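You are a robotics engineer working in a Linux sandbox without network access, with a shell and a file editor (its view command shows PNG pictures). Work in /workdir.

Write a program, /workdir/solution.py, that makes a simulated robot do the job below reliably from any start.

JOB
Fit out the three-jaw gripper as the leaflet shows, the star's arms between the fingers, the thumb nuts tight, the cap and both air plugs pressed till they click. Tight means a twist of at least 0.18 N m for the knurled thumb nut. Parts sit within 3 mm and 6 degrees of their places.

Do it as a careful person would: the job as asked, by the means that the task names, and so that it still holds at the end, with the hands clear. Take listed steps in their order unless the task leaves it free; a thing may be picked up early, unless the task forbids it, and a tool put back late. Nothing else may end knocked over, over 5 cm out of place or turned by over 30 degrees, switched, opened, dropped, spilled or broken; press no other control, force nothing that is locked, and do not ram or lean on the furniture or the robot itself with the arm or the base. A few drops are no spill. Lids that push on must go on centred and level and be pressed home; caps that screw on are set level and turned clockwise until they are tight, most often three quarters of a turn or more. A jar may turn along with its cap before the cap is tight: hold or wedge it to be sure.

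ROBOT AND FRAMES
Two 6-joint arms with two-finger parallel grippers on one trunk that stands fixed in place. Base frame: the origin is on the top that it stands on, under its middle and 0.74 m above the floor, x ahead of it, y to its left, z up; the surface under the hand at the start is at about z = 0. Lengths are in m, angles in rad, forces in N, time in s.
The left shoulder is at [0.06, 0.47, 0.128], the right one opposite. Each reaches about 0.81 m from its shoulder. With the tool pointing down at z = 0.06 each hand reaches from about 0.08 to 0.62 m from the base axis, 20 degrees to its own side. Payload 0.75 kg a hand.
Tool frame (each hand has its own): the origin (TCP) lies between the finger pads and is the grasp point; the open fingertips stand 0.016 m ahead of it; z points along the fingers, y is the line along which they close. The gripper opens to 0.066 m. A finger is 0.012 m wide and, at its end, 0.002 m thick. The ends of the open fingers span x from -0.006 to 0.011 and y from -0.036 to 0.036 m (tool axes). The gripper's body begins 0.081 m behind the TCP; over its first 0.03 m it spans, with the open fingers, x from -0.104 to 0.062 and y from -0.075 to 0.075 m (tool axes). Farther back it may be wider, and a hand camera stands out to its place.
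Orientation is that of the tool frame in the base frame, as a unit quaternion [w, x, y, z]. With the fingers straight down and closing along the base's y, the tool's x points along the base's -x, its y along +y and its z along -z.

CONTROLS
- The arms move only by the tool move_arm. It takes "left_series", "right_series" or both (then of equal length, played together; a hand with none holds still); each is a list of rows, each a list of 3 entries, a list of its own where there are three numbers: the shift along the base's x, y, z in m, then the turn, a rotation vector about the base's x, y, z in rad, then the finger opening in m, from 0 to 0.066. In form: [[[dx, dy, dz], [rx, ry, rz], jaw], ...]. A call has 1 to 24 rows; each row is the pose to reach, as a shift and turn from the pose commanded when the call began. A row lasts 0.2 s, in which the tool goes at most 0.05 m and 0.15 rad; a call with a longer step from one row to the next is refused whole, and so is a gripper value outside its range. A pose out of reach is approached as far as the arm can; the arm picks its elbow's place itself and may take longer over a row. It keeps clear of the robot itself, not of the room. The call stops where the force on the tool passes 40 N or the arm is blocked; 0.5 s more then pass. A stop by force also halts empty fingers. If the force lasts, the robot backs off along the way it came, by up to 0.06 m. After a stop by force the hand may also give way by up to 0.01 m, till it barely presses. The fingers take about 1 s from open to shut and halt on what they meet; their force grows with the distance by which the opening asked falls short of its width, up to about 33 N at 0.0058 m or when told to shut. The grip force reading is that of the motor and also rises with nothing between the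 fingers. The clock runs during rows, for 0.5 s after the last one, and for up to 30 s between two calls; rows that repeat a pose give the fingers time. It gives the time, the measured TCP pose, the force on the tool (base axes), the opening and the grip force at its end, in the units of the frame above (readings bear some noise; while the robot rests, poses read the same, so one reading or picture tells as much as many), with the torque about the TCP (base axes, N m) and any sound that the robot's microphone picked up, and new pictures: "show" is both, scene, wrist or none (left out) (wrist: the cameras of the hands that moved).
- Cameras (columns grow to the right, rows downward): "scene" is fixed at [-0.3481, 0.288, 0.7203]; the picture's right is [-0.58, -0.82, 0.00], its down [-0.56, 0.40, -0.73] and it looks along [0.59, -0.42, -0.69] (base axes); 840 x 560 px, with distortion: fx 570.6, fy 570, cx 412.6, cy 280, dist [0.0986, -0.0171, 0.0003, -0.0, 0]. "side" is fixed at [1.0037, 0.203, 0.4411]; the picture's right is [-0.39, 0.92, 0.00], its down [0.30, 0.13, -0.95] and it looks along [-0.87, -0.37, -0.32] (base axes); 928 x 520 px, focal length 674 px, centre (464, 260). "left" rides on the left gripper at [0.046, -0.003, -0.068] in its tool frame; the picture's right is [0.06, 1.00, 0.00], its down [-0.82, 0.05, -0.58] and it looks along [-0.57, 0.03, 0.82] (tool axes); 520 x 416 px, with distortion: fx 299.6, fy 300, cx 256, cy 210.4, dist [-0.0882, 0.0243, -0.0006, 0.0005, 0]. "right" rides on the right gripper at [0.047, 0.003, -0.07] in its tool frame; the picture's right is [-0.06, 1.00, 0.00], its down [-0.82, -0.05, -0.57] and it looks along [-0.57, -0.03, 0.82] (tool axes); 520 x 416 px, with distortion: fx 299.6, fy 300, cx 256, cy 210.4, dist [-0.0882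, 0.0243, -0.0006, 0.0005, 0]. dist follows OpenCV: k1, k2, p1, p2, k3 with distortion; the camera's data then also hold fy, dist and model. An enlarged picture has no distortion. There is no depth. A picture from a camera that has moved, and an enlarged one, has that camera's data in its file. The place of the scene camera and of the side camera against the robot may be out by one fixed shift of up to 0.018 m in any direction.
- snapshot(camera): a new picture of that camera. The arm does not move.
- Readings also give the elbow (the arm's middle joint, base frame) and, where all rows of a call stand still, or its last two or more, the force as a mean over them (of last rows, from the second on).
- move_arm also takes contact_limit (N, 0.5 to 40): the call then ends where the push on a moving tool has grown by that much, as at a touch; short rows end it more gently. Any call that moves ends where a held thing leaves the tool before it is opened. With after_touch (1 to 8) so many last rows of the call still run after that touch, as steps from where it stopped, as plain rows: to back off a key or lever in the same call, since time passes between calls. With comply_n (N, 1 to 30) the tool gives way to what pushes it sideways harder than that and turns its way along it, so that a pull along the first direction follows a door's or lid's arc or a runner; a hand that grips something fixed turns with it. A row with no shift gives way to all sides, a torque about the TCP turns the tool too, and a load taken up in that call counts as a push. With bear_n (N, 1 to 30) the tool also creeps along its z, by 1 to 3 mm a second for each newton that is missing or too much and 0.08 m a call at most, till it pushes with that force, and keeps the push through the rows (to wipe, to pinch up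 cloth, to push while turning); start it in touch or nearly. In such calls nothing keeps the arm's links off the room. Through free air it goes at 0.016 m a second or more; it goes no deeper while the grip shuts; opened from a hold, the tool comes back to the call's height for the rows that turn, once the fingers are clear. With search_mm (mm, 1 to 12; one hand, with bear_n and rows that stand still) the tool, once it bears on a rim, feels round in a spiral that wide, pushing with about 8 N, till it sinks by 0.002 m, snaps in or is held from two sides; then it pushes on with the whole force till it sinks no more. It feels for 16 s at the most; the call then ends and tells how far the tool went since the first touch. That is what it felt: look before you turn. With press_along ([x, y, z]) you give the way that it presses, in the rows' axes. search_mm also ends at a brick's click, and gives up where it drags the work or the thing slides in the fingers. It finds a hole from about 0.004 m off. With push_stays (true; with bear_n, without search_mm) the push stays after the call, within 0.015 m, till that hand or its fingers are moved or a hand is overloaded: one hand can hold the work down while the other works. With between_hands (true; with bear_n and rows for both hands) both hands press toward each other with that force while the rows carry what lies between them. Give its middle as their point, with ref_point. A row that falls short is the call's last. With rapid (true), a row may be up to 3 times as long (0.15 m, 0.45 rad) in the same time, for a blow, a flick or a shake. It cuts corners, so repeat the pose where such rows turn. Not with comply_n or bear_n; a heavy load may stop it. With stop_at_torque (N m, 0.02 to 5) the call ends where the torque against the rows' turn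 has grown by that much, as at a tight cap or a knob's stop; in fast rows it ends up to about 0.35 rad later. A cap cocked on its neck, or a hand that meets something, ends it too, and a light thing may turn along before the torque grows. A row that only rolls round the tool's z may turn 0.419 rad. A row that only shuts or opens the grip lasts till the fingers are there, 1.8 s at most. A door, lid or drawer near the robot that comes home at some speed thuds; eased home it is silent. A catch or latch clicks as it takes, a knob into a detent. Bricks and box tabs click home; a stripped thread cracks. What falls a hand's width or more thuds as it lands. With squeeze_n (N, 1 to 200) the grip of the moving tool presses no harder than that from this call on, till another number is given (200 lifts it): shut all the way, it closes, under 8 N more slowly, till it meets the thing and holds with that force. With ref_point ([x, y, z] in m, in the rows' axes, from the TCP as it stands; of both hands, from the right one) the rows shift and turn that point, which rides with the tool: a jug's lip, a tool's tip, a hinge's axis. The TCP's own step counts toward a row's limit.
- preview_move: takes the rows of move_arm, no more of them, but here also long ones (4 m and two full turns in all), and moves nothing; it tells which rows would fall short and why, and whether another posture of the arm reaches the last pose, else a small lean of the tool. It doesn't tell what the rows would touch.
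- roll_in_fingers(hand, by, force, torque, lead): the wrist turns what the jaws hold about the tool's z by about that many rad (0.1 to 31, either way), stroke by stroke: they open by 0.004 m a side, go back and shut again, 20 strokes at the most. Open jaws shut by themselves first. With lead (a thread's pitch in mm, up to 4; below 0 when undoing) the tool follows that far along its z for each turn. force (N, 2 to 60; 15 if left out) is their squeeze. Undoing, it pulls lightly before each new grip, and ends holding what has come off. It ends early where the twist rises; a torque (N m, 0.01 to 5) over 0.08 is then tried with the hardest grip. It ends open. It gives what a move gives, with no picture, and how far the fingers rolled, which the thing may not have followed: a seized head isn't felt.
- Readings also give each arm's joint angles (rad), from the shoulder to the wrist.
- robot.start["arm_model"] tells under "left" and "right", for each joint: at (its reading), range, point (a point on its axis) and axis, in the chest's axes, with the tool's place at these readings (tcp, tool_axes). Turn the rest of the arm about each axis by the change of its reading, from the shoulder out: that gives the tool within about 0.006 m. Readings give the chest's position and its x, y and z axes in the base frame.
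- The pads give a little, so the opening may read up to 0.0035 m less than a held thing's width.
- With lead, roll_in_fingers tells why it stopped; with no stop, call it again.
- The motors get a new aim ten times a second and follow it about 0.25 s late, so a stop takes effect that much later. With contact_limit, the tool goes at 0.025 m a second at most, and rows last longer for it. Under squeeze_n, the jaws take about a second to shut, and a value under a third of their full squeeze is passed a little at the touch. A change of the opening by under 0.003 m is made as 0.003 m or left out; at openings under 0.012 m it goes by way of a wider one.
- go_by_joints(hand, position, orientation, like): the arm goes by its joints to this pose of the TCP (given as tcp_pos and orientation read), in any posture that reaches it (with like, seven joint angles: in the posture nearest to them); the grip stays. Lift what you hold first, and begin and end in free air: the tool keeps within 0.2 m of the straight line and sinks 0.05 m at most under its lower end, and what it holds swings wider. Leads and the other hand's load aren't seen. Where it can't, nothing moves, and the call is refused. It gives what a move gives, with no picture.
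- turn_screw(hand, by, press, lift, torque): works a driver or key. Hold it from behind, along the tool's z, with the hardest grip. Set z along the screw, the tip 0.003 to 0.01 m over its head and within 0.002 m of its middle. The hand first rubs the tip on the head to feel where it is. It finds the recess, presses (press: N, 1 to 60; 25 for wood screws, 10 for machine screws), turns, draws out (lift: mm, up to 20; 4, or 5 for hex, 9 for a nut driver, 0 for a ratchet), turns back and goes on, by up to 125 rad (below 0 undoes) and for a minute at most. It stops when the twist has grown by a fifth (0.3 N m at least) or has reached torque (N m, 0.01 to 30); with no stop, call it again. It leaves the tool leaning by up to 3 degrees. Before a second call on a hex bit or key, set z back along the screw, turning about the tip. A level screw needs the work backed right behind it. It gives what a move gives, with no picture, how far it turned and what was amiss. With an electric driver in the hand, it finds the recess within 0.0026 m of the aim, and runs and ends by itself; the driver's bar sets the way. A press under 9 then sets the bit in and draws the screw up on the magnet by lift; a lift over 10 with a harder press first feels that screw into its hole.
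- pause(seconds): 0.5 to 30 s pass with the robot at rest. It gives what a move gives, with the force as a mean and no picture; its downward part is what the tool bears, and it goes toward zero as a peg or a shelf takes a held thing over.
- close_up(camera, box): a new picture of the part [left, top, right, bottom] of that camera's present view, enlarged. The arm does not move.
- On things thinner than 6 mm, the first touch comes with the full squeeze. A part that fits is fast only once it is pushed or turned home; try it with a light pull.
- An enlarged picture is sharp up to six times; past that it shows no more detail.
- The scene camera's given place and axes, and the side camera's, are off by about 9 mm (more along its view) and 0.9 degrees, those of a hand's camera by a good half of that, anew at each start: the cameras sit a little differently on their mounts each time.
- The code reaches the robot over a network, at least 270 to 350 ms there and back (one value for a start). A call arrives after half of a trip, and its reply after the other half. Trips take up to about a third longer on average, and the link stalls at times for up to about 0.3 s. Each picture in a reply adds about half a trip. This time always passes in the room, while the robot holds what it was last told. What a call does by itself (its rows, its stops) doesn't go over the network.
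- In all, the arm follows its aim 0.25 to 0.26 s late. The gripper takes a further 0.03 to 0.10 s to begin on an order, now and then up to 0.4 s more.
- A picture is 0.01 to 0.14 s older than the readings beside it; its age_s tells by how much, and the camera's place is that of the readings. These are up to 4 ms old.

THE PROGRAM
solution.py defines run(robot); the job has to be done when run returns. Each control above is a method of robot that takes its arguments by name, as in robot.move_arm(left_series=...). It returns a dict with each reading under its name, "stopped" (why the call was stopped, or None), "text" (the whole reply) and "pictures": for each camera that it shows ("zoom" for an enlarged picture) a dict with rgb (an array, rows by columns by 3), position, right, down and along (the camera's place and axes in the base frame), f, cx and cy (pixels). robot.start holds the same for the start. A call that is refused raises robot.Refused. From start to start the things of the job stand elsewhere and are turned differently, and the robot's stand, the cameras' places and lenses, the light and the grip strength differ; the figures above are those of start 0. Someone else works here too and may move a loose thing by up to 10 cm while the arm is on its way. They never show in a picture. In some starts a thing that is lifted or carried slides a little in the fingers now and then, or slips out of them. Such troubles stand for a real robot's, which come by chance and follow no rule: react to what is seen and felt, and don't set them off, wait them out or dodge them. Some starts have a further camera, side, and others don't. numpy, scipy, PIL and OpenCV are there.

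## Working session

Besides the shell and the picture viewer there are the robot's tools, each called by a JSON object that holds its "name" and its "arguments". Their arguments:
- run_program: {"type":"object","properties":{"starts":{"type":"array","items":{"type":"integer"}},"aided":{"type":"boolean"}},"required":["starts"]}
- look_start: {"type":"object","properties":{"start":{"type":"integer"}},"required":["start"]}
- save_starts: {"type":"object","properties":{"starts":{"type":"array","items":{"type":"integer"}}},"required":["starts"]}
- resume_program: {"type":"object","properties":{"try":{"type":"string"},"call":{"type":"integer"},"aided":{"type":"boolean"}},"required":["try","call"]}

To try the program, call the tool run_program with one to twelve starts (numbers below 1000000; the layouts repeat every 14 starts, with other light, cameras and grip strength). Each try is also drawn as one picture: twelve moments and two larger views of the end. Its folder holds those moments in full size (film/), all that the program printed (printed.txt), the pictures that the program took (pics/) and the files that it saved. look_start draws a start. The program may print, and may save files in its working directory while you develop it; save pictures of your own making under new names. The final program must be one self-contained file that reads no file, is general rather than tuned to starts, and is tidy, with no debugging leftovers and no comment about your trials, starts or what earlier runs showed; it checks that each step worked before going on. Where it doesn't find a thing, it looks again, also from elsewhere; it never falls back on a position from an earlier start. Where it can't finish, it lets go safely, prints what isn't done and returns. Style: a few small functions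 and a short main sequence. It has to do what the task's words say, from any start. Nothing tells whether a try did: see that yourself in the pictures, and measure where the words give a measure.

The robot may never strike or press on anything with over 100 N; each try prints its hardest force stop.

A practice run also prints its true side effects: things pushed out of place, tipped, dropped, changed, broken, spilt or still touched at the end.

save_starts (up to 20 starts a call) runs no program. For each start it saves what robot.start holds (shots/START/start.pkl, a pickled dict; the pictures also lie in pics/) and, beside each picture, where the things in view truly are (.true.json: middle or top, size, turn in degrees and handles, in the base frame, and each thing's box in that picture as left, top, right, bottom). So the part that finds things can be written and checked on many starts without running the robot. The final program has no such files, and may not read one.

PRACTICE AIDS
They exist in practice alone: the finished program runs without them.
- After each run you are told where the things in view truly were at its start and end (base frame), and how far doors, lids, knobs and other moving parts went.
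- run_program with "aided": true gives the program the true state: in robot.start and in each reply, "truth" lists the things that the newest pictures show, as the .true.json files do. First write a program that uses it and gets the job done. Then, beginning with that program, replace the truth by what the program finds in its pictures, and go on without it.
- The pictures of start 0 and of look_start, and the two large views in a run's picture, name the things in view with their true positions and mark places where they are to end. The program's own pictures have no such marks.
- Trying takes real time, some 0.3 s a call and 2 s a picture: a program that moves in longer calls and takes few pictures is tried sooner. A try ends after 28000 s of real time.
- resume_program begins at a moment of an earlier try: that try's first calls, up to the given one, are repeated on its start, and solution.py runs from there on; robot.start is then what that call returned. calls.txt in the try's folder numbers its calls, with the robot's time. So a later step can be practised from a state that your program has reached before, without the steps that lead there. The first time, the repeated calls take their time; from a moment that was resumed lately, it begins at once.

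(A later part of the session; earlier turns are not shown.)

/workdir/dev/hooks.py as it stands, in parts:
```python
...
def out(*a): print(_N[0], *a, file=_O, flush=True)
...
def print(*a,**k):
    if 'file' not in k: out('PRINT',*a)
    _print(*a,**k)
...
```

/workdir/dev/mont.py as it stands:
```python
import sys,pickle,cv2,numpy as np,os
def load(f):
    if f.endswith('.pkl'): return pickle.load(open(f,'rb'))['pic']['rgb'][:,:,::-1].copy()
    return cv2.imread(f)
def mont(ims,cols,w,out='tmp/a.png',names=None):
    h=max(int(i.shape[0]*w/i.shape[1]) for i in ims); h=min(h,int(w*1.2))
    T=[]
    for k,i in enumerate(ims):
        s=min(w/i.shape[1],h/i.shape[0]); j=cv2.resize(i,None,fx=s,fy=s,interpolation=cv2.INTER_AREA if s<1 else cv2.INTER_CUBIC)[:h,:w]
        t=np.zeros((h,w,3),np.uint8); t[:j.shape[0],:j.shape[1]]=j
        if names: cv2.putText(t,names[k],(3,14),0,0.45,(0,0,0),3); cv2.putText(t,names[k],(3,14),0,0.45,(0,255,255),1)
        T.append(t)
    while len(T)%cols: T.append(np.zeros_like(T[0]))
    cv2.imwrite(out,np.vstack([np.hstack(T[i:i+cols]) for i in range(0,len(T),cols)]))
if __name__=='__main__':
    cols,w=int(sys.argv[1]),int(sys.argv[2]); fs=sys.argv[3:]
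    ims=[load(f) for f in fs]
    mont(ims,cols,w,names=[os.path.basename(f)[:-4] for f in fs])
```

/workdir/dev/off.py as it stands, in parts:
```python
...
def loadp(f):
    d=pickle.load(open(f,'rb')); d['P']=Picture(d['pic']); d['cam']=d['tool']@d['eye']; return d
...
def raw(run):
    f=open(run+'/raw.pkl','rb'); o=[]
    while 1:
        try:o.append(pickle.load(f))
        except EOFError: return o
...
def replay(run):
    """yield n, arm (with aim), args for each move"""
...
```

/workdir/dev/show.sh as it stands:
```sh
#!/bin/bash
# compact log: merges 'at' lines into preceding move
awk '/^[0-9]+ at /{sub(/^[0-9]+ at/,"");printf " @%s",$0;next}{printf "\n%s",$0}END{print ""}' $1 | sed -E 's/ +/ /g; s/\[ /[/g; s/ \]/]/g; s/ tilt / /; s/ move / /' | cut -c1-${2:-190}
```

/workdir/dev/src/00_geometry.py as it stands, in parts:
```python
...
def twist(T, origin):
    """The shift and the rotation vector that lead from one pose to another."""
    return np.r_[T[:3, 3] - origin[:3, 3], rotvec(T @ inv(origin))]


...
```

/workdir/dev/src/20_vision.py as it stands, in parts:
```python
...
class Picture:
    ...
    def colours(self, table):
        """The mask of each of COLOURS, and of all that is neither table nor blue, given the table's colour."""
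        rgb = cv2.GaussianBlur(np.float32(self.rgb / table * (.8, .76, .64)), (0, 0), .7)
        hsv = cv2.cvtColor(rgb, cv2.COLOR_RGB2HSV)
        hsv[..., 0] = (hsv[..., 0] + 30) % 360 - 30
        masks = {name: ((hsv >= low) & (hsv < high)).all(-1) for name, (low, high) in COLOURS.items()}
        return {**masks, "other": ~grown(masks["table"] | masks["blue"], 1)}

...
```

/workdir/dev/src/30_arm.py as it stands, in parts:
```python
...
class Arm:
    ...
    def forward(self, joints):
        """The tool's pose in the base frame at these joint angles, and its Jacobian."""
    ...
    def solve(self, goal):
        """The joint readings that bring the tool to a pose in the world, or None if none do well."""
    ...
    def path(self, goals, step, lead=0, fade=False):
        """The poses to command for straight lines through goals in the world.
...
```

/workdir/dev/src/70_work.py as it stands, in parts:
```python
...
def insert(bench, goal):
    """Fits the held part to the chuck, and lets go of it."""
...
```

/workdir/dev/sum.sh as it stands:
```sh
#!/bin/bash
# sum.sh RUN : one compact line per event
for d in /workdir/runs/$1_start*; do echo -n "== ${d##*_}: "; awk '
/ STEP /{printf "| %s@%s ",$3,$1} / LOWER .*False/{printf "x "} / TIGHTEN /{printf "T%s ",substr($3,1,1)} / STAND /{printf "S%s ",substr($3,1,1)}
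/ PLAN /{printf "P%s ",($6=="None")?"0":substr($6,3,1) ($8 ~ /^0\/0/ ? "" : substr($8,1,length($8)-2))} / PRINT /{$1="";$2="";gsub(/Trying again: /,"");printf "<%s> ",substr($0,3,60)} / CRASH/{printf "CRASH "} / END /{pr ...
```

```bash
cd /workdir && cp -r dev/src dev/src_v2; dev/sum.sh 017 | sed 's/spring/sp/g; s/finger/fi/g' | cut -c1-420; dev/show.sh runs/017_start38/out.txt 140 | grep -E "RECOG star" | head -5
```

```text
== start28: | sp@34 Pr | star@117 Pr | cap@156 Pl | fi@197 Pr | fi@237 Pr | fi@286 Pr | nut@327 Pl10/10 Sr <the right arm stopped in row 4 (right hand): the arm was blo> Sr TT | nut@470 Pl Sl TT | nut@588 Pl20/20 Sr TT | plug@705 Pl10/10 | plug@758 Pl10/10 END 813 1829
== start29: | sp@34 Pl | star@98 Pr20/20 | cap@187 Pl10/10 | fi@236 Pr | fi@275 Pr10/10 | fi@322 Pr | nut@359 Pl10/10 Sr TT | nut@487 Pl10/10 Sl TT | nut@610 Pl20/20 Sr TF TF TT | plug@757 Pl10/10 | plug@811 Pl10/10 END 861 2062
== start30: | sp@34 Pr10/10 | star@104 Pr | cap@137 Pl | fi@178 Pr10/10 | fi@220 Pr | fi@255 Pr <the fis did not close well on the fi.> | nut@271 Pl Sl TF TF TT | nut@406 Pl Sr <the right arm refused: row 1 steps farther than a row can; n> Sr <the right arm refused: row 1 steps farther than a row can; n> Sr <the right arm refused: row 1 steps farther than a row can; n> Sr <the right arm refused: row 1 steps farther t
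== start31: | sp@34 Pl | star@108 Pr | cap@145 Pl | fi@183 Pr10/10 x | fi@238 Pr | fi@275 Pr | nut@314 Pl Sl TT | nut@422 Pl Sr TT | nut@566 Pl10/10 Sr TF TT | plug@707 Pl x | plug@777 Pl x x x END 883 2018
== start33: | sp@31 Pl | star@101 Pr | cap@139 Pl | fi@172 Pr10/10 | fi@210 Pr20/20 | fi@257 Pr | nut@289 Pl Sl TF TF TF TF TT | nut@464 Pl Sl TT | nut@579 Pl10/10 Sr TT | plug@689 Pl | plug@737 Pl END 780 1680
== start35: | sp@32 Pl32/10 <the sp is no longer there.> Pl x <the left arm cannot reach [ 1. -5. 175.].> Pr10/10 | star@189 Pr | cap@227 Pl | fi@261 Pr <the right arm cannot reach [ 145. -308. 41.].> Pr | fi@321 Pr | fi@358 Pr | nut@400 Pl Sl TT | nut@505 Pl Sr TT | nut@649 Pl10/10 Sr TT | plug@768 Pl | plug@825 Pl END 870 2038
== start36: | sp@33 Pr10/10 | star@110 Pr | cap@143 Pl | fi@175 Pr | fi@214 Pr | fi@248 Pr | nut@282 Pl Sl TF TT | nut@405 Pl Sr TT | nut@539 Pl10/10 Sr TT | plug@645 Pl10/10 | plug@694 Pl END 742 1656
== start37: | sp@32 Pl10/10 | star@110 Pr | cap@149 Pl | fi@182 Pr10/10 | fi@224 Pr | fi@261 Pr | nut@294 Pl Sl TT | nut@404 Pl Sr TT | nut@546 Pl10/10 Sr TT | plug@675 Pl | plug@725 Pl END 766 1759
== start38: | sp@34 Pl20/20 | star@120 <no star was found.> <no star was found.> <no star was found.> <no star was found.> <no star was found.> <no star was found.> <no star was found.> <Stopped: the star could not be fitted. Not done: star, cap, > END 583 1534
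== start39: | sp@34 Pl | star@102 Pr | cap@141 Pl | fi@175 Pr10/10 | fi@217 Pr | fi@258 Pr | nut@296 Pl Sl TT | nut@409 Pl Sr TT | nut@545 Pl10/10 Sr TT | plug@648 Pl10/10 | plug@698 Pl END 743 1746
== start40: | sp@32 Pl x | star@128 Pr | cap@179 Pl | fi@209 Pr10/10 | fi@260 Pr | fi@299 Pr | nut@334 Pl Sl TT | nut@447 Pl Sl TT | nut@588 Pl Sr TT | plug@698 Pl | plug@748 Pl END 790 1761
== start41: | sp@32 Pl | star@106 Pr x x | cap@191 Pl | fi@225 Pr10/10 <the fi is no longer there.> Pr | fi@276 Pr | fi@314 Pr x | nut@387 Pl Sl TF TF TT | nut@522 Pl Sr TT | nut@658 Pl10/10 Sr TT | plug@778 Pl | plug@832 Pl x END 898 2061
37 RECOG star [19. -219. 18.] None [0.14, 0.11, 0.15, 0.16, 0.13] 
38 RECOG star [-47. 147. 18.] None [0.05, 0.09, 0.07, 0.06, 0.11] 
49 RECOG star [40. -106. 18.] None [0.11, 0.07, 0.09, 0.09, 0.07] 
50 RECOG star [100. -293. 18.] None [0.22, 0.2, 0.1, 0.19, 0.13] 
51 RECOG star [42. -232. 18.] None [0.11, 0.09, 0.08, 0.13, 0.09] 
```

```bash
cd /workdir && cat > dev/t27.py <<'EOF'
from off import *
run='runs/017_start38'; ims=[]; names=[]
for n in (36,37,48,50):
    d=loadp(f'{run}/p{n:04d}.pkl'); tab=pickle.load(open(f'{run}/p0037.pkl','rb'))['table']
    im=d['P'].rgb[:,:,::-1].copy(); ims.append(im.copy()); im[d['P'].colours(tab)['yellow']]=(255,0,255); ims.append(im); names+=[str(n)]*2
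print(tab)
run='runs/017_start30'
for f in sorted(glob.glob(run+'/p0*.pkl')):
    n=int(f[-8:-4])
    if 255<n<272: ims.append(loadp(f)['P'].rgb[:,:,::-1]); names.append('30 '+str(n))
mont(ims,4,380,names=names)
EOF
python3 dev/t27.py; dev/show.sh runs/017_start30/out.txt 170 | awk '($1>=255 && $1<=272)'; dev/show.sh runs/017_start30/out.txt 150 | grep -B6 -m1 "row 1 steps"
```

```text
[255. 255. 236.]
255 SIGHT finger 0.69 [0.7 -0.4 -1.7] [0. -1. 0.4]
255 STEP finger [35. -60. 90.] wall 679 cpu 54
257 PLAN finger cpu 0 ('right', 'tilt 0/0', 'from', '[82.7 -306.1 0.] lean 0 yaw 172', 'to', '[34.5 -59.8 90.] lean 0 yaw -60')
258 . r 24 t475 [69. -205.8 197.4] [-0.8 1.2] F [3.4 8. 3.7] tz0.00 w60 gap 39.6 
259 . r 17 t479 [97.3 -309.6 84.9] [1.2 1.2] F [0.6 -0.1 5.6] tz-0.01 w46 gap 39.6 
260 RECOG finger [107. -310. 15.] [80.5 -306. 0.] lean 0 yaw 172 [0.79, 0.79, 0.33, 0.78, 0.76, 0.48, 0.38, 0.49, 0.28, 0.59, 0.79] (array([-2.2, 0.1, 0.]), array([-0. , 
261 . r 4 t484 [94.5 -309.2 40.3] [-0. 0.1] F [1. 1.3 4.3] tz0.01 w46 gap 39.6 
262 . r 3 t485 [95.1 -308.7 23.4] [-0.5 -0.4] F [1.1 -0.7 3.] tz-0.01 w46 gap 39.6 
263 . r 1 t486 [95.8 -307.3 21.4] [-0.1 -0.2] F [1.1 0.2 4.9] tz-0.01 w47 gap 39.6 
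264 . r 1 t487 [95.7 -307.4 19.2] [0. 0.] F [1.1 0.9 4.] tz0.02 w46 gap 39.6 
265 . r 1 t489 [95.2 -308.7 18.1] [-0.1 0.2] F [0.2 0.6 3.2] tz0.02 w46 gap 0.0 
265 PRINT Trying again: the fingers did not close well on the finger.
266 . r 1 t490 [95.3 -309.1 17.3] [0. 0.2] F [3.9 1.4 1.9] tz-0.03 w46 gap 18.0 
267 . r 8 t492 [96.2 -308.3 62.9] [0.1 0.2] F [1.2 -0.3 -7.4] tz0.01 w46 gap 18.0 
268 . r 24 t498 [57.1 -160.1 219.2] [-1.4 1.8] F [-3.7 -6.8 -5.] tz-0.04 w24 gap 66.0 
269 . r 19 t503 [17.9 -13.3 217.2] [-1.4 -0.1] F [-1.6 -12.5 -5.2] tz-0.01 w-5 gap 66.0 
270 trim [0.73] [-0.8 1.3 -0.2] [0.2 0.1 0.1]
271 SIGHT finger 0.31 [-1.2 -0.7 0.9] [2.9 -4.9 0.]
271 STEP nut [35. 60. 108.] wall 719 cpu 57
272 . r 24 t518 [112.6 -295.3 230.8] [-1.4 1.3] F [4.9 5.4 3.6] tz-0.03 w0 gap 66.0 
470 . r 4 t839 [-66.2 -1.3 129.9] [-1. -2.3] F [-0.3 -12. -3.3] tz-0.04 w-70 gap 37.0 right hand out of reach, approached as far as the arm can: row 4
471 . r 1 t840 [-66.2 -1.2 129.9] [-1. -2.4] F [-0.2 -11.7 -2.9] tz-0.02 w-71 gap 37.0 right hand out of reach, approached as far as the arm can: row 
472 . r 1 t841 [-66.2 -1. 130.] [-1. -2.4] F [-0.2 -11.7 -1.5] tz-0.07 w-71 gap 37.0 right hand out of reach, approached as far as the arm can: row 1 
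473 . r 1 t842 [-66.2 -0.8 130.2] [-1. -2.4] F [-0.7 -10. -2.2] tz-0.04 w-71 gap 37.0 right hand out of reach, approached as far as the arm can: row 1
474 . r 1 t843 [-66.1 -0.6 130.5] [-1. -2.3] F [-0.5 -9.5 -1.9] tz-0.02 w-71 gap 37.0 right hand out of reach, approached as far as the arm can: row 1
475 . r 1 t844 [-66. -0.2 130.4] [-0.9 -2.2] F [1.4 -3.7 2.4] tz-0.09 w-71 gap 23.0 
475 PRINT Trying again: the right arm refused: row 1 steps farther than a row can; nothing moved.
```

View /workdir/tmp/a.png

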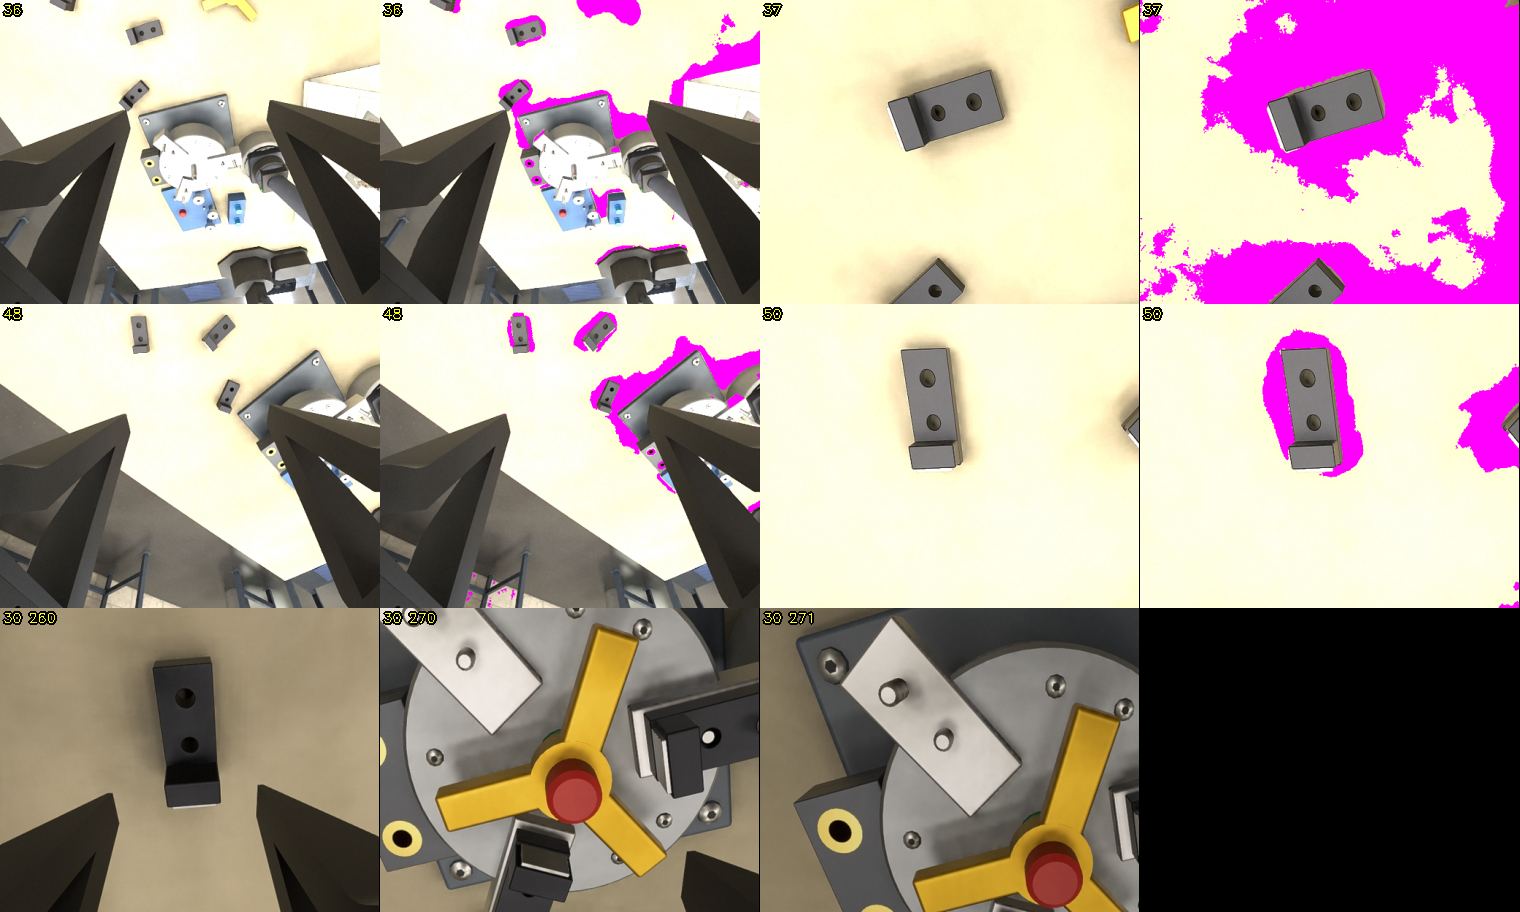

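```bash
cd /workdir && dev/show.sh runs/017_start30/out.txt 420 | awk '($1>=444 && $1<=453)' | cut -c1-330; echo; dev/show.sh runs/017_start28/out.txt 200 | grep -B7 -A1 -m1 "was blocked"; echo; dev/show.sh runs/017_start35/out.txt 150 | grep -B5 "cannot reach"
```

```text
444 . l 8 t789 [-66.2 -2.2 194.5] [0.4 -0.6] F [0.7 4.8 -6.5] tz0.00 w-56 gap 42.7 
445 SIGHT nut 0.59 [0.5 0.9 0.6] [1.2 -0.9 -0.1]
446 . l 24 t795 [43.1 82.9 228.6] [0.8 2.4] F [3.3 -13.4 3.7] tz0.04 w-44 gap 42.7 
447 . l 24 t801 [109.5 324.7 233.] [-1.2 2.] F [5.6 -5.2 3.5] tz0.01 w-15 gap 42.7 
448 . l 8 t803 [127.8 392.9 234.] [-1.3 -0.3] F [3.4 -2.4 4.2] tz0.07 w1 gap 42.7 
450 . r 24 t809 [44.3 -118.9 232.7] [-1.1 1.5] F [-3.3 -8.2 -6.5] tz0.01 w37 gap 37.0 
451 . r 18 t814 [-69.8 -0.4 183.3] [0.1 0.8] F [-0.1 3.5 4.1] tz-0.01 w57 gap 37.0 
452 trim [0.47] [0.3 -0. -2.] [0. -0.3 0.]
453 . r 4 t816 [-70. -0.2 167.4] [0.4 0.5] F [-0.3 2.2 3.4] tz0.01 w57 gap 37.0 

373 . r 1 t696 [34.5 60.3 133.3] [0.1 0.1] F [2.7 5.7 11.2] tz0.01 w-123 gap 24.8 
374 . r 10 t699 [34.7 60. 128.8] [-0.8 2.1] F [2.1 3.9 4.4] tz0.06 w45 gap 22.0 
375 . r 7 t702 [34.8 59.8 128.4] [1.1 1.7] F [-1.8 -7.6 -1.1] tz0.03 w163 gap 22.0 
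376 . r 1 t703 [34.7 58.4 128.5] [1.1 1.2] F [-2.1 -3.4 -1.] tz0.03 w164 gap 37.2 
377 . r 7 t705 [32.6 59.3 122.9] [-0.9 1.] F [2.2 4. 1.2] tz-0.01 w9 gap 37.2 
378 . r 6 t707 [-7.5 43. 132.1] [-4. -0.4] F [-20.7 11.9 -2.2] tz-0.12 w-123 gap 33.2 
379 . r 8 t710 [-6. 42.7 132.7] [-2.6 -0.3] F [-28.3 17.6 -3.8] tz0.03 w-124 gap 32.2 
380 . r 8 t712 [-9.1 44.5 133.4] [-2.6 0.7] F [2.5 11.9 0.1] tz0.14 w-124 gap 35.8 stopped in row 4 (right hand): the arm was blocked (hand on something 
380 PRINT Trying again: the right arm stopped in row 4 (right hand): the arm was blocked (hand on something outside); the commanded pose is now the measured one.

117 LOWER spring False
118 . l 1 t288 [1.2 -5.5 139.7] [-3.7 16.4] F [-3.1 19. -5.4] tz-0.03 w11 gap 17.8 
119 . l 5 t289 [1.1 -4.6 179.6] [-3.4 14.7] F [-4.1 18.7 -6.4] tz0.05 w10 gap 17.8 
120 inspect 0.36 [-5.4 0.2 20.] [-2.3 -0.4 -2.9] [-0.2 -12.3 -0.1]
121 trim [0.61] [-0.2 -1. 0.2] [-0.1 -0.1 -0.1]
121 PRINT Trying again: the left arm cannot reach [1. -5. 175.].
--
265 ? right hand would fall short: row 9, 10, 11, 12 (row 9: joint 6 at its end (1 is at the shoulder); short by 0.005 m and 0.733 rad; another postur
267 PLAN finger cpu 1 ('right', 'tilt 0/0', 'from', '[138.1 -311.6 0.] lean 0 yaw -160', 'to', '[34.5 59.8 90.] lean 0 yaw 60')
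268 . r 24 t530 [139.5 -325. 239.2] [-2.1 1.] F [-3.3 -2.2 -3.3] tz-0.06 w-123 gap 37.9 
269 . r 19 t535 [145.5 -311. 86.1] [-0.2 -1.6] F [1.3 0.3 2.7] tz0.03 w-165 gap 37.9 
270 RECOG finger [161. -303. 15.] [136.8 -310.7 0.] lean 0 yaw -160 [0.75, 0.75, 0.75, 0.75, 0.75, 0.69, 0.53, 0.12, 0.64, 0.5, 0.75] (array([-1.3, 1.
270 PRINT Trying again: the right arm cannot reach [145. -308. 41.].
```

{"name": "save_starts", "arguments": {"starts": [100,101,102,103,104,105,106,107,108,109,110,111,112,113,114,115,116,117,118,119]}}

```text
shots/100: start.pkl, pics/000_scene.true.json, pics/000_right.true.json, pics/000_left.true.json, pics/000_side.true.json
shots/101: start.pkl, pics/000_scene.true.json, pics/000_right.true.json, pics/000_left.true.json, pics/000_side.true.json
shots/102: start.pkl, pics/000_scene.true.json, pics/000_right.true.json, pics/000_left.true.json, pics/000_side.true.json
shots/103: start.pkl, pics/000_scene.true.json, pics/000_right.true.json, pics/000_left.true.json, pics/000_side.true.json
shots/104: start.pkl, pics/000_scene.true.json, pics/000_right.true.json, pics/000_left.true.json, pics/000_side.true.json
shots/105: start.pkl, pics/000_scene.true.json, pics/000_right.true.json, pics/000_left.true.json, pics/000_side.true.json
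shots/106: start.pkl, pics/000_scene.true.json, pics/000_right.true.json, pics/000_left.true.json, pics/000_side.true.json
shots/107: start.pkl, pics/000_scene.true.json, pics/000_right.true.json, pics/000_left.true.json, pics/000_side.true.json
shots/108: start.pkl, pics/000_scene.true.json, pics/000_right.true.json, pics/000_left.true.json, pics/000_side.true.json
shots/109: start.pkl, pics/000_scene.true.json, pics/000_right.true.json, pics/000_left.true.json, pics/000_side.true.json
shots/110: start.pkl, pics/000_scene.true.json, pics/000_right.true.json, pics/000_left.true.json, pics/000_side.true.json
shots/111: start.pkl, pics/000_scene.true.json, pics/000_right.true.json, pics/000_left.true.json, pics/000_side.true.json
shots/112: start.pkl, pics/000_scene.true.json, pics/000_right.true.json, pics/000_left.true.json, pics/000_side.true.json
shots/113: start.pkl, pics/000_scene.true.json, pics/000_right.true.json, pics/000_left.true.json, pics/000_side.true.json
shots/114: start.pkl, pics/000_scene.true.json, pics/000_right.true.json, pics/000_left.true.json, pics/000_side.true.json
shots/115: start.pkl, pics/000_scene.true.json, pics/000_right.true.json, pics/000_left.true.json, pics/000_side.true.json
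shots/116: start.pkl, pics/000_scene.true.json, pics/000_right.true.json, pics/000_left.true.json, pics/000_side.true.json
shots/117: start.pkl, pics/000_scene.true.json, pics/000_right.true.json, pics/000_left.true.json, pics/000_side.true.json
shots/118: start.pkl, pics/000_scene.true.json, pics/000_right.true.json, pics/000_left.true.json, pics/000_side.true.json
shots/119: start.pkl, pics/000_scene.true.json, pics/000_right.true.json, pics/000_left.true.json, pics/000_side.true.json
```

```bash
cd /workdir && dev/show.sh runs/017_start30/out.txt 420 | awk '($1>=455 && $1<=464)' | cut -c1-260; python3 - <<'EOF'
import sys; sys.path.insert(0,'dev')
from off import *
for n,side,c,k,rep in raw('runs/017_start30'):
    if c=='move_arm' and 'as far as' in rep['text']: print(n,[l for l in rep['text'].split('\n') if 'as far' in l][0][:500]); break
T=[]
for f in glob.glob('shots/*/start.pkl'):
    st=pickle.load(open(f,'rb'))
    for s in('left','right'):
        sh=st['pictures'][s]['rgb'][:200].reshape(-1,3); sh=sh[(sh[:,0]>sh[:,2])&(sh[:,1]>np.percentile(sh[:,1],80)*.7)]
        T.append((*np.median(sh,0),f.split('/')[1]+s[0]))
for f in glob.glob('runs/01[4-7]*/ck_0.pkl'):
    import os
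    ck=pickle.load(open(sorted(glob.glob(os.path.dirname(f)+'/ck_*.pkl'))[-1],'rb'))
    for a in ck['arms']:
        if a['table'] is not None: T.append((*a['table'],f.split('start')[1][:2]+a['side'][0]))
T=sorted({t[3]:t for t in T}.values(),key=lambda t:t[2]); print(len(T)); print([(int(t[0]),int(t[1]),int(t[2]),t[3]) for t in T[:4]+T[-16:]])
EOF
```

```text
455 . r 4 t819 [-69.2 -0.9 140.5] [-0.2 -0.1] F [0.4 2.7 3.1] tz-0.05 w56 gap 37.0 
456 . r 2 t820 [-68.4 0.7 135.4] [-0.1 -0.1] F [-0.1 1.2 2.9] tz-0.06 w56 gap 37.0 
457 ? right hand would fall short: row 12, 13, 14 (row 12: the arm would meet the robot's body; short by 0.0 m and 0.192 rad; no clear posture reaches the l
458 STAND right [56. -126. 103.]
459 . r 6 t822 [-67.6 -2.1 130.3] [-1. -2.8] F [0.3 -13.1 -3.9] tz-0.03 w-70 gap 37.0 
460 . r 1 t824 [-67.6 -1.8 130.5] [-1. -2.7] F [-0.3 -12.2 -3.1] tz-0.04 w-70 gap 37.0 right hand out of reach, approached as far as the arm can: row 1 (row 1: the arm would meet the robot's body; short by 0.003 m and 0.035 rad)
461 . r 1 t825 [-67.5 -1.6 130.6] [-1. -2.7] F [0.3 -5.9 0.1] tz-0.03 w-70 gap 37.0 
462 . r 1 t826 [-67.5 -1.4 130.4] [-1. -2.7] F [0.1 -6.9 -0.3] tz-0.06 w-70 gap 37.0 right hand out of reach, approached as far as the arm can: row 1 (row 1: the arm would meet the robot's body; short by 0.003 m and 0.035 rad)
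463 . r 1 t827 [-67.5 -1.2 130.4] [-1. -2.6] F [0.3 -6.1 -0.3] tz-0.05 w-70 gap 37.0 
464 . r 1 t828 [-67.3 -0.9 130.4] [-1. -2.6] F [0.7 -6.7 -0.1] tz0.02 w-70 gap 23.3 
460 right hand out of reach, approached as far as the arm can: row 1 (row 1: the arm would meet the robot's body; short by 0.003 m and 0.035 rad)
120
[(147, 137, 110, '118l'), (176, 158, 124, '5l'), (171, 154, 126, '119r'), (156, 148, 129, '7r'), (235, 224, 194, '40l'), (241, 230, 194, '40r'), (218, 221, 195, '4r'), (254, 235, 196, '0r'), (237, 227, 198, '104l'), (198, 207, 198, '34l'), (245, 234, 199, '33l'), (242, 233, 200, '101l'), (244, 236, 203, '4l'), (249, 236, 204, '109r'), (252, 238, 204, '104r'), (254, 241, 204, '25l'), (238, 229, 205, '10r'), (255, 249, 213, '21r'), (254, 251, 216, '0l'), (255, 255, 249, '38r')]
```

```bash
cd /workdir && cat > dev/t26.py <<'EOF'
from off import *
np.set_printoptions(precision=0,suppress=True)
def show(run,ranges):
    prev={}; pa={}
    for n,a,k in replay(run):
        j=a.joints; lag=np.linalg.solve(a.forward(j)[1],twist(a.aim,a.read)); T=a.aim
        if any(x<=n<=y for x,y in ranges): print(n,a.side[0],len(k[a.side+'_series']),'dq',1000*(j-prev[a.side])[:5],'lag',1000*lag,'aim',T[:3,3]*10,'d',(a.read-T)[:3,3]*10,'w%.0f'%np.degrees(a.wrist),'gap %.0f'%a.gap)
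        prev[a.side]=j
show('runs/017_start28',[(362,377)]); print(); show('runs/017_start39',[(465,488)]); print(); show('runs/017_start30',[(456,460),(474,482)])
EOF
python3 dev/t26.py | sed -E 's/ +/ /g; s/\. / /g; s/\.\]/]/g; s/\[ /[/g'
```

```text
363 r 2 dq [0 -0 27 0 -27] lag [2 -12 -5 -7 1 -1] aim [2214 -95 1725] d [-5 -3 -71] w38 gap 37
364 r 4 dq [0 2 84 -6 -91] lag [2 -16 -7 -4 2 3] aim [2219 -95 1490] d [-1 -11 -96] w37 gap 37
365 r 1 dq [-0 -1 7 1 -8] lag [2 -16 -6 -3 -1 6] aim [2216 -91 1473] d [0 -15 -97] w37 gap 37
368 r 7 dq [-4 -0 -33 13 49] lag [7 -16 26 -18 -50 -3] aim [2216 -91 1473] d [-14 -34 2] w-103 gap 37
369 r 1 dq [3 1 -4 -12 4] lag [4 -17 31 -6 -54 -5] aim [2216 -91 1473] d [-7 -35 9] w-123 gap 37
370 r 3 dq [1 -1 14 -1 -33] lag [4 -18 47 -6 -64 1] aim [2218 -74 1395] d [2 -19 52] w-123 gap 37
371 r 2 dq [1 1 25 -2 -27] lag [4 -20 41 -4 -56 3] aim [2212 -81 1340] d [7 -16 27] w-123 gap 37
372 r 1 dq [1 -1 3 -0 -2] lag [4 -19 39 -4 -54 3] aim [2212 -81 1340] d [4 -17 22] w-123 gap 25
373 r 1 dq [0 0 -1 -0 0] lag [4 -18 47 -4 -63 3] aim [2212 -81 1310] d [4 -16 52] w-123 gap 25
374 r 10 dq [0 -27 59 -0 -69] lag [3 10 -13 -2 7 15] aim [2212 -81 1310] d [4 -20 9] w45 gap 22
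375 r 7 dq [11 14 -21 -27 26] lag [-8 -4 8 24 -20 3] aim [2212 -81 1310] d [2 -22 2] w163 gap 22
376 r 1 dq [-0 1 -2 3 8] lag [-8 -5 10 20 -28 -9] aim [2212 -81 1310] d [-8 -31 3] w164 gap 37
377 r 7 dq [-11 1 18 33 -29] lag [3 -6 -8 -13 3 -0] aim [2212 -81 1310] d [-15 -10 -51] w9 gap 37

465 r 1 dq [6 1 10 -11 -13] lag [9 -26 26 -24 -44 19] aim [671 -73 1332] d [-4 -21 -41] w-56 gap 37
466 r 2 dq [3 -2 7 -1 -2] lag [8 -39 27 -23 -45 20] aim [665 -84 1381] d [-11 -22 -101] w-56 gap 37
467 r 2 dq [1 -15 6 -2 -5] lag [6 -38 24 -21 -43 11] aim [668 -88 1438] d [-16 -24 -105] w-55 gap 37
468 r 1 dq [-0 -3 1 -2 -3] lag [6 -35 23 -20 -40 9] aim [668 -88 1438] d [-12 -20 -92] w-55 gap 23
469 r 1 dq [-1 -3 5 3 -5] lag [7 -30 24 -23 -43 11] aim [668 -88 1408] d [-14 -23 -64] w-55 gap 23
470 r 10 dq [15 -21 38 -41 -52] lag [-9 -8 -14 19 8 3] aim [668 -88 1408] d [-4 -18 -77] w112 gap 23
471 r 3 dq [2 10 -17 -5 23] lag [-11 -19 3 23 -16 -2] aim [668 -88 1408] d [-5 -21 -76] w163 gap 23
472 r 1 dq [0 0 0 -0 -0] lag [-11 -19 3 23 -16 -9] aim [668 -88 1408] d [-7 -21 -77] w163 gap 37
473 r 7 dq [-11 -7 16 39 -15] lag [0 -12 -13 -16 1 1] aim [668 -88 1408] d [-29 -32 -94] w10 gap 37
474 r 3 dq [-3 -1 -19 5 35] lag [4 -11 5 -21 -35 6] aim [668 -88 1408] d [-25 -55 -36] w-56 gap 37
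475 r 1 dq [-2 1 -23 1 18] lag [3 2 10 -20 -41 14] aim [679 -65 1400] d [-26 -56 38] w-56 gap 37
476 r 2 dq [-0 12 -2 0 -1] lag [2 3 10 -18 -40 11] aim [683 -57 1346] d [-29 -54 45] w-56 gap 37
477 r 1 dq [-2 1 -0 1 -3] lag [3 7 10 -18 -36 14] aim [686 -57 1324] d [-24 -47 64] w-56 gap 37
478 r 1 dq [0 6 -2 -0 3] lag [3 6 11 -18 -36 14] aim [684 -61 1305] d [-22 -43 63] w-56 gap 37
479 r 1 dq [-2 3 -0 1 1] lag [5 3 12 -19 -37 14] aim [684 -61 1305] d [-17 -44 49] w-56 gap 24
480 r 10 dq [16 -10 20 -33 -28] lag [-12 13 -9 16 -9 1] aim [684 -61 1305] d [-25 -40 37] w113 gap 24
481 r 3 dq [1 8 -12 -4 16] lag [-13 5 4 19 -26 -4] aim [684 -61 1305] d [-23 -40 35] w163 gap 24
482 r 1 dq [-0 1 -2 1 5] lag [-13 3 6 18 -31 -8] aim [684 -61 1305] d [-23 -45 35] w163 gap 37
483 r 7 dq [-13 0 16 33 -25] lag [0 4 -11 -14 -4 9] aim [684 -61 1305] d [-27 -35 -15] w9 gap 37
484 r 3 dq [-3 -1 -17 6 34] lag [3 4 6 -21 -38 2] aim [684 -61 1305] d [-27 -60 37] w-56 gap 37
485 r 1 dq [-3 -0 -0 0 -6] lag [6 4 6 -21 -32 9] aim [684 -61 1305] d [-15 -48 39] w-57 gap 25
486 r 10 dq [17 -7 16 -37 -24] lag [-12 12 -9 17 -9 -4] aim [684 -61 1305] d [-20 -42 28] w112 gap 24
487 r 3 dq [2 9 -13 -3 19] lag [-14 2 4 20 -28 -3] aim [684 -61 1305] d [-24 -46 23] w163 gap 23
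488 r 1 dq [1 1 -1 1 5] lag [-15 1 5 19 -33 -7] aim [684 -61 1305] d [-31 -52 22] w163 gap 37

456 r 2 dq [-1 9 3 -2 -11] lag [-1 21 -11 -3 8 -5] aim [654 -94 1344] d [-11 -13 62] w56 gap 37
459 r 6 dq [-8 26 -22 14 43] lag [8 -5 11 -19 -34 -4] aim [654 -94 1344] d [-4 -40 12] w-70 gap 37
460 r 1 dq [0 -0 -0 -0 -1] lag [15 -26 33 -30 -68 2] aim [644 -80 1371] d [6 -51 -13] w-70 gap 37
474 r 1 dq [-0 -1 0 -0 -1] lag [76 -178 199 -100 -296 -71] aim [521 -36 1566] d [144 -83 -208] w-71 gap 37
475 r 1 dq [-0 0 0 -0 -2] lag [76 -178 199 -100 -295 -70] aim [521 -36 1566] d [145 -79 -209] w-71 gap 23
476 r 1 dq [2 0 -1 -4 3] lag [75 -178 200 -97 -297 -71] aim [521 -36 1566] d [145 -83 -209] w-71 gap 41
477 r 8 dq [-1 -5 -129 4 137] lag [74 -217 195 -104 -290 -74] aim [529 -36 2162] d [132 -66 -395] w-70 gap 41
478 r 23 dq [-334 -4 13 255 14] lag [143 -39 -97 -265 50 16] aim [1538 -209 2143] d [142 -36 -306] w-4 gap 66
482 r 21 dq [245 -173 352 -97 -435] lag [101 126 -295 -190 361 48] aim [619 -114 1739] d [168 -48 -207] w55 gap 37
```

```bash
cd /workdir && cat > dev/tq.sh <<'EOF'
#!/bin/bash
# torque history per nut
for d in /workdir/runs/$1_start*; do echo -n "${d##*_}:"; sed -E 's/\[[^]]*\]//g' $d/out.txt | awk '/ STAND /{printf "\n   "; on=1; tot=0; pw=""} / STEP /{on=0} on&&$2=="."{for(i=1;i<=NF;i++){if($i~/^tz/)t=substr($i,3); if($i~/^w-?[0-9]/)w=substr($i,2); if($i=="gap")g=$(i+1)}; if(g<30&&pw!=""&&w>pw)tot+=w-pw; if($0~/torque grew/)printf " S@%.1f",tot/360; else if(g<30&&pg<30&&$4==1&&w-pw>=0&&w-pw<5)printf " %s",t; pw=w; pg=g} / TIGHTEN /{printf " %s;",substr($3,1,1)}'; echo; done
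EOF
chmod +x dev/tq.sh; dev/tq.sh 017 | sed 's/ 0\././g; s/ -0\./-./g' | tr '\n' ' ' | sed 's/start/\n/g; s/    */ | /g' | cut -c1-330
```

```text
28: | .01 | -.03 S@3.2.31.28.21.18-.22 T; | .00 S@3.6.29.33.19.09 T; | -.07 S@3.7.25.35.44-.05 T; 
29: | .05 S@3.6.21.26.15.12-.20 T; | .04 S@3.4.16.22.35.31-.12 T; | .05 S@3.8.25.20.10.10-.22 F; S@3.8.25.18.22.17-.23 F; S@3.8.26.21.19.16-.35 T; 
30: | -.02 S@3.4.10.14.15.22-.19 F; S@3.4.21.21.20.21-.23 F; S@3.4.29.26.24.24-.25 T; | .01 | 
31: | .01 S@3.4.18.29.30.38-.11 T; | -.10 S@4.5.21.27.37-.05 T; | -.03 S@5.4.19.24.20.16-.18 F; S@5.4.40-.09 T; 
33: | .01 S@3.5.19.18.11.07-.28 F; S@3.5.17.19.14.07 F; S@3.5.24.19.18.16-.16 F; S@3.5.25.22.21.20-.21 F; S@3.5.26.23.20.25-.24 T; | .00 S@4.2.26.24.09.16-.22 T; | .04 S@3.5.32.32.37-.11 T; 
35: | .02 S@3.3.36.38-.07 T; | .06 S@6.1.30.28.37-.06 T; | .01 S@6.0.28.29.29.27-.21 T; 
36: | -.02 S@3.5.24.21.25.24-.17 F; S@3.5.17.22.26.28-.20 T; | -.01 S@6.2.32.29.18.24-.25 T; | .02 S@5.6.27.24.25.33-.04 T; 
37: | .02 S@3.5.17.23.22.30-.17 T; | .01 S@4.5.21.27.31.32-.08 T; | .01 S@4.5.26.22.21.21-.21 T; 
38: 
39: | .01 S@3.5.22.24.28.33-.12 T; | -.02 S@6.2.31.34.37-.12 T; | .00 S@5.6.12.18.27.34-.11 T; 
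40: | .01 S@6.2.28.34.37-.08 T; | .05 S@5.2.27.29.25.23-.08 T;-.07 | .02 S@5.8.21.26.28.27-.16 T; 
41: | .01 S@3.8.18.25.23.08-.23 F; S@3.8.21.12.09.14-.19 F; S@3.8.31.25.21.05-.22 T; | -.01 S@6.0.26.32.31.36-.11 T; | -.04 S@5.6.06.15.18.27-.16 T; 
```

```bash
cd /workdir && dev/show.sh runs/017_start31/out.txt 170 | awk '($1>=779 && $1<=881)' | grep -E "inspect|trim|LOWER|@ \[[^]]* (1[2-8])\.[0-9]?\]|snap" | sed -E 's/ tz.*gap [0-9.]+//' | head -50
```

```text
789 inspect 0.41 [2.8 -1.1 39.2] [-0.3 -1. 1.7] [0.3 0.1 0.]
793 inspect 0.43 [2.5 -1.1 39.3] [-0.4 0. 0.1] [-0.1 -0.4 -0.]
794 trim [0.5] [-0.5 0.5 -1.4] [0.1 -0.1 -0.1]
799 . l 1 t1417 [78.2 20.9 117.] [-0.8 0.4] F [-0.5 -0.9 2.] @ [-0.8 0.1 18.9] [0.2 0.2 -0.1]
800 . l 1 t1418 [79.4 21.5 115.5] [-0.7 0.4] F [1.3 -3.4 2.7] @ [0.4 0.7 17.4] [0.2 0.1 0.]
801 . l 1 t1419 [79.7 21.9 113.8] [-0.6 0.4] F [0. 2.9 1.1] @ [0.8 1.1 15.7] [0.2 -0.1 0.]
802 . l 1 t1420 [79.8 20.7 113.6] [-0.5 0.] F [-1.1 3. 1.7] @ [1. -0.3 15.5] [-0.2 -0.2 0.]
803 . l 1 t1421 [80.2 20.4 112.1] [-0.5 -0.1] F [1.9 -3.5 7.7] @ [1.4 -0.7 13.9] [-0.3 -0.2 0.1]
804 . l 1 t1422 [79.6 20.9 111.3] [-0.5 -0.2] F [2.6 -4.9 14.1] @ [0.8 -0.3 13.2] [-0.4 -0.2 0.1]
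804 LOWER plug False
807 inspect 0.44 [2.5 -1.1 39.3] [0. 0. -0.] [0.1 0. 0.]
808 trim [0.53] [0.3 -0.1 2.] [-0.1 -0.1 0.1]
820 . l 1 t1439 [78.3 22.2 114.7] [-0.9 0.6] F [-3.6 9.5 -2.6] @ [-0.8 1.5 16.6] [0.3 0.2 0.1]
821 . l 1 t1440 [78.1 22. 114.7] [-0.9 0.6] F [-1.4 5.7 -0.2] @ [-1. 1.3 16.6] [0.3 0.2 -0.2]
822 . l 1 t1441 [78.9 20. 114.7] [-0.8 0.1] F [-0.6 -0.9 2.2] @ [-0.1 -1. 16.6] [-0.2 0.1 -0.3]
823 . l 1 t1442 [78.6 20.9 114.1] [-0.8 0.3] F [-3.4 12.6 -1.7] @ [-0.4 0.1 16.] [0.1 0.1 0.1]
824 . l 1 t1444 [79.6 20.6 113.9] [-0.5 0.3] F [-1.4 3.5 2.1] @ [0.7 -0.2 15.8] [0.1 -0.1 0.]
825 . l 1 t1444 [79.9 20.3 113.6] [-0.4 0.2] F [2.2 -5.3 13.3] @ [1.1 -0.6 15.5] [-0.1 -0.2 0.]
825 LOWER plug False
828 inspect 0.44 [2.6 -1.1 39.3] [0.1 -0.1 0.] [0.1 0.2 0.]
829 trim [0.49] [0.4 -0.7 -0.5] [0. -0. 0.1]
845 . l 1 t1466 [77.6 22.2 114.3] [-0.5 0.5] F [0.9 -6.1 13.5] @ [-0.2 1.3 16.1] [0.1 -0. 0.]
845 LOWER plug False
848 inspect 0.45 [2.4 -1. 39.3] [-0.1 0.1 -0.] [-0.2 -0.3 -0.]
849 trim [0.5] [-0.3 0.3 0.4] [-0.1 -0. -0.1]
861 . l 1 t1482 [80.2 20.9 116.6] [-0.8 0.2] F [0.3 -2.8 4.3] @ [-0. 0. 18.5] [-0. 0. 0.]
862 . l 1 t1484 [80.4 20.9 114.4] [-0.8 0.3] F [0.7 -2.7 3.3] @ [0.2 0.1 16.3] [0.1 0. 0.1]
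863 . l 1 t1485 [80.1 20.9 111.3] [-0.9 0.2] F [1.6 -2.6 3.9] @ [-0.1 -0. 13.2] [-0. 0.1 0.1]
875 . l 1 t1498 [80.2 20.8 94.9] [-0.9 0.] F [-5.1 18. 21.8] heard: snap @ [-0. -0.2 -3.2] [-0.1 0.1 0.1]
875 LOWER plug True
```

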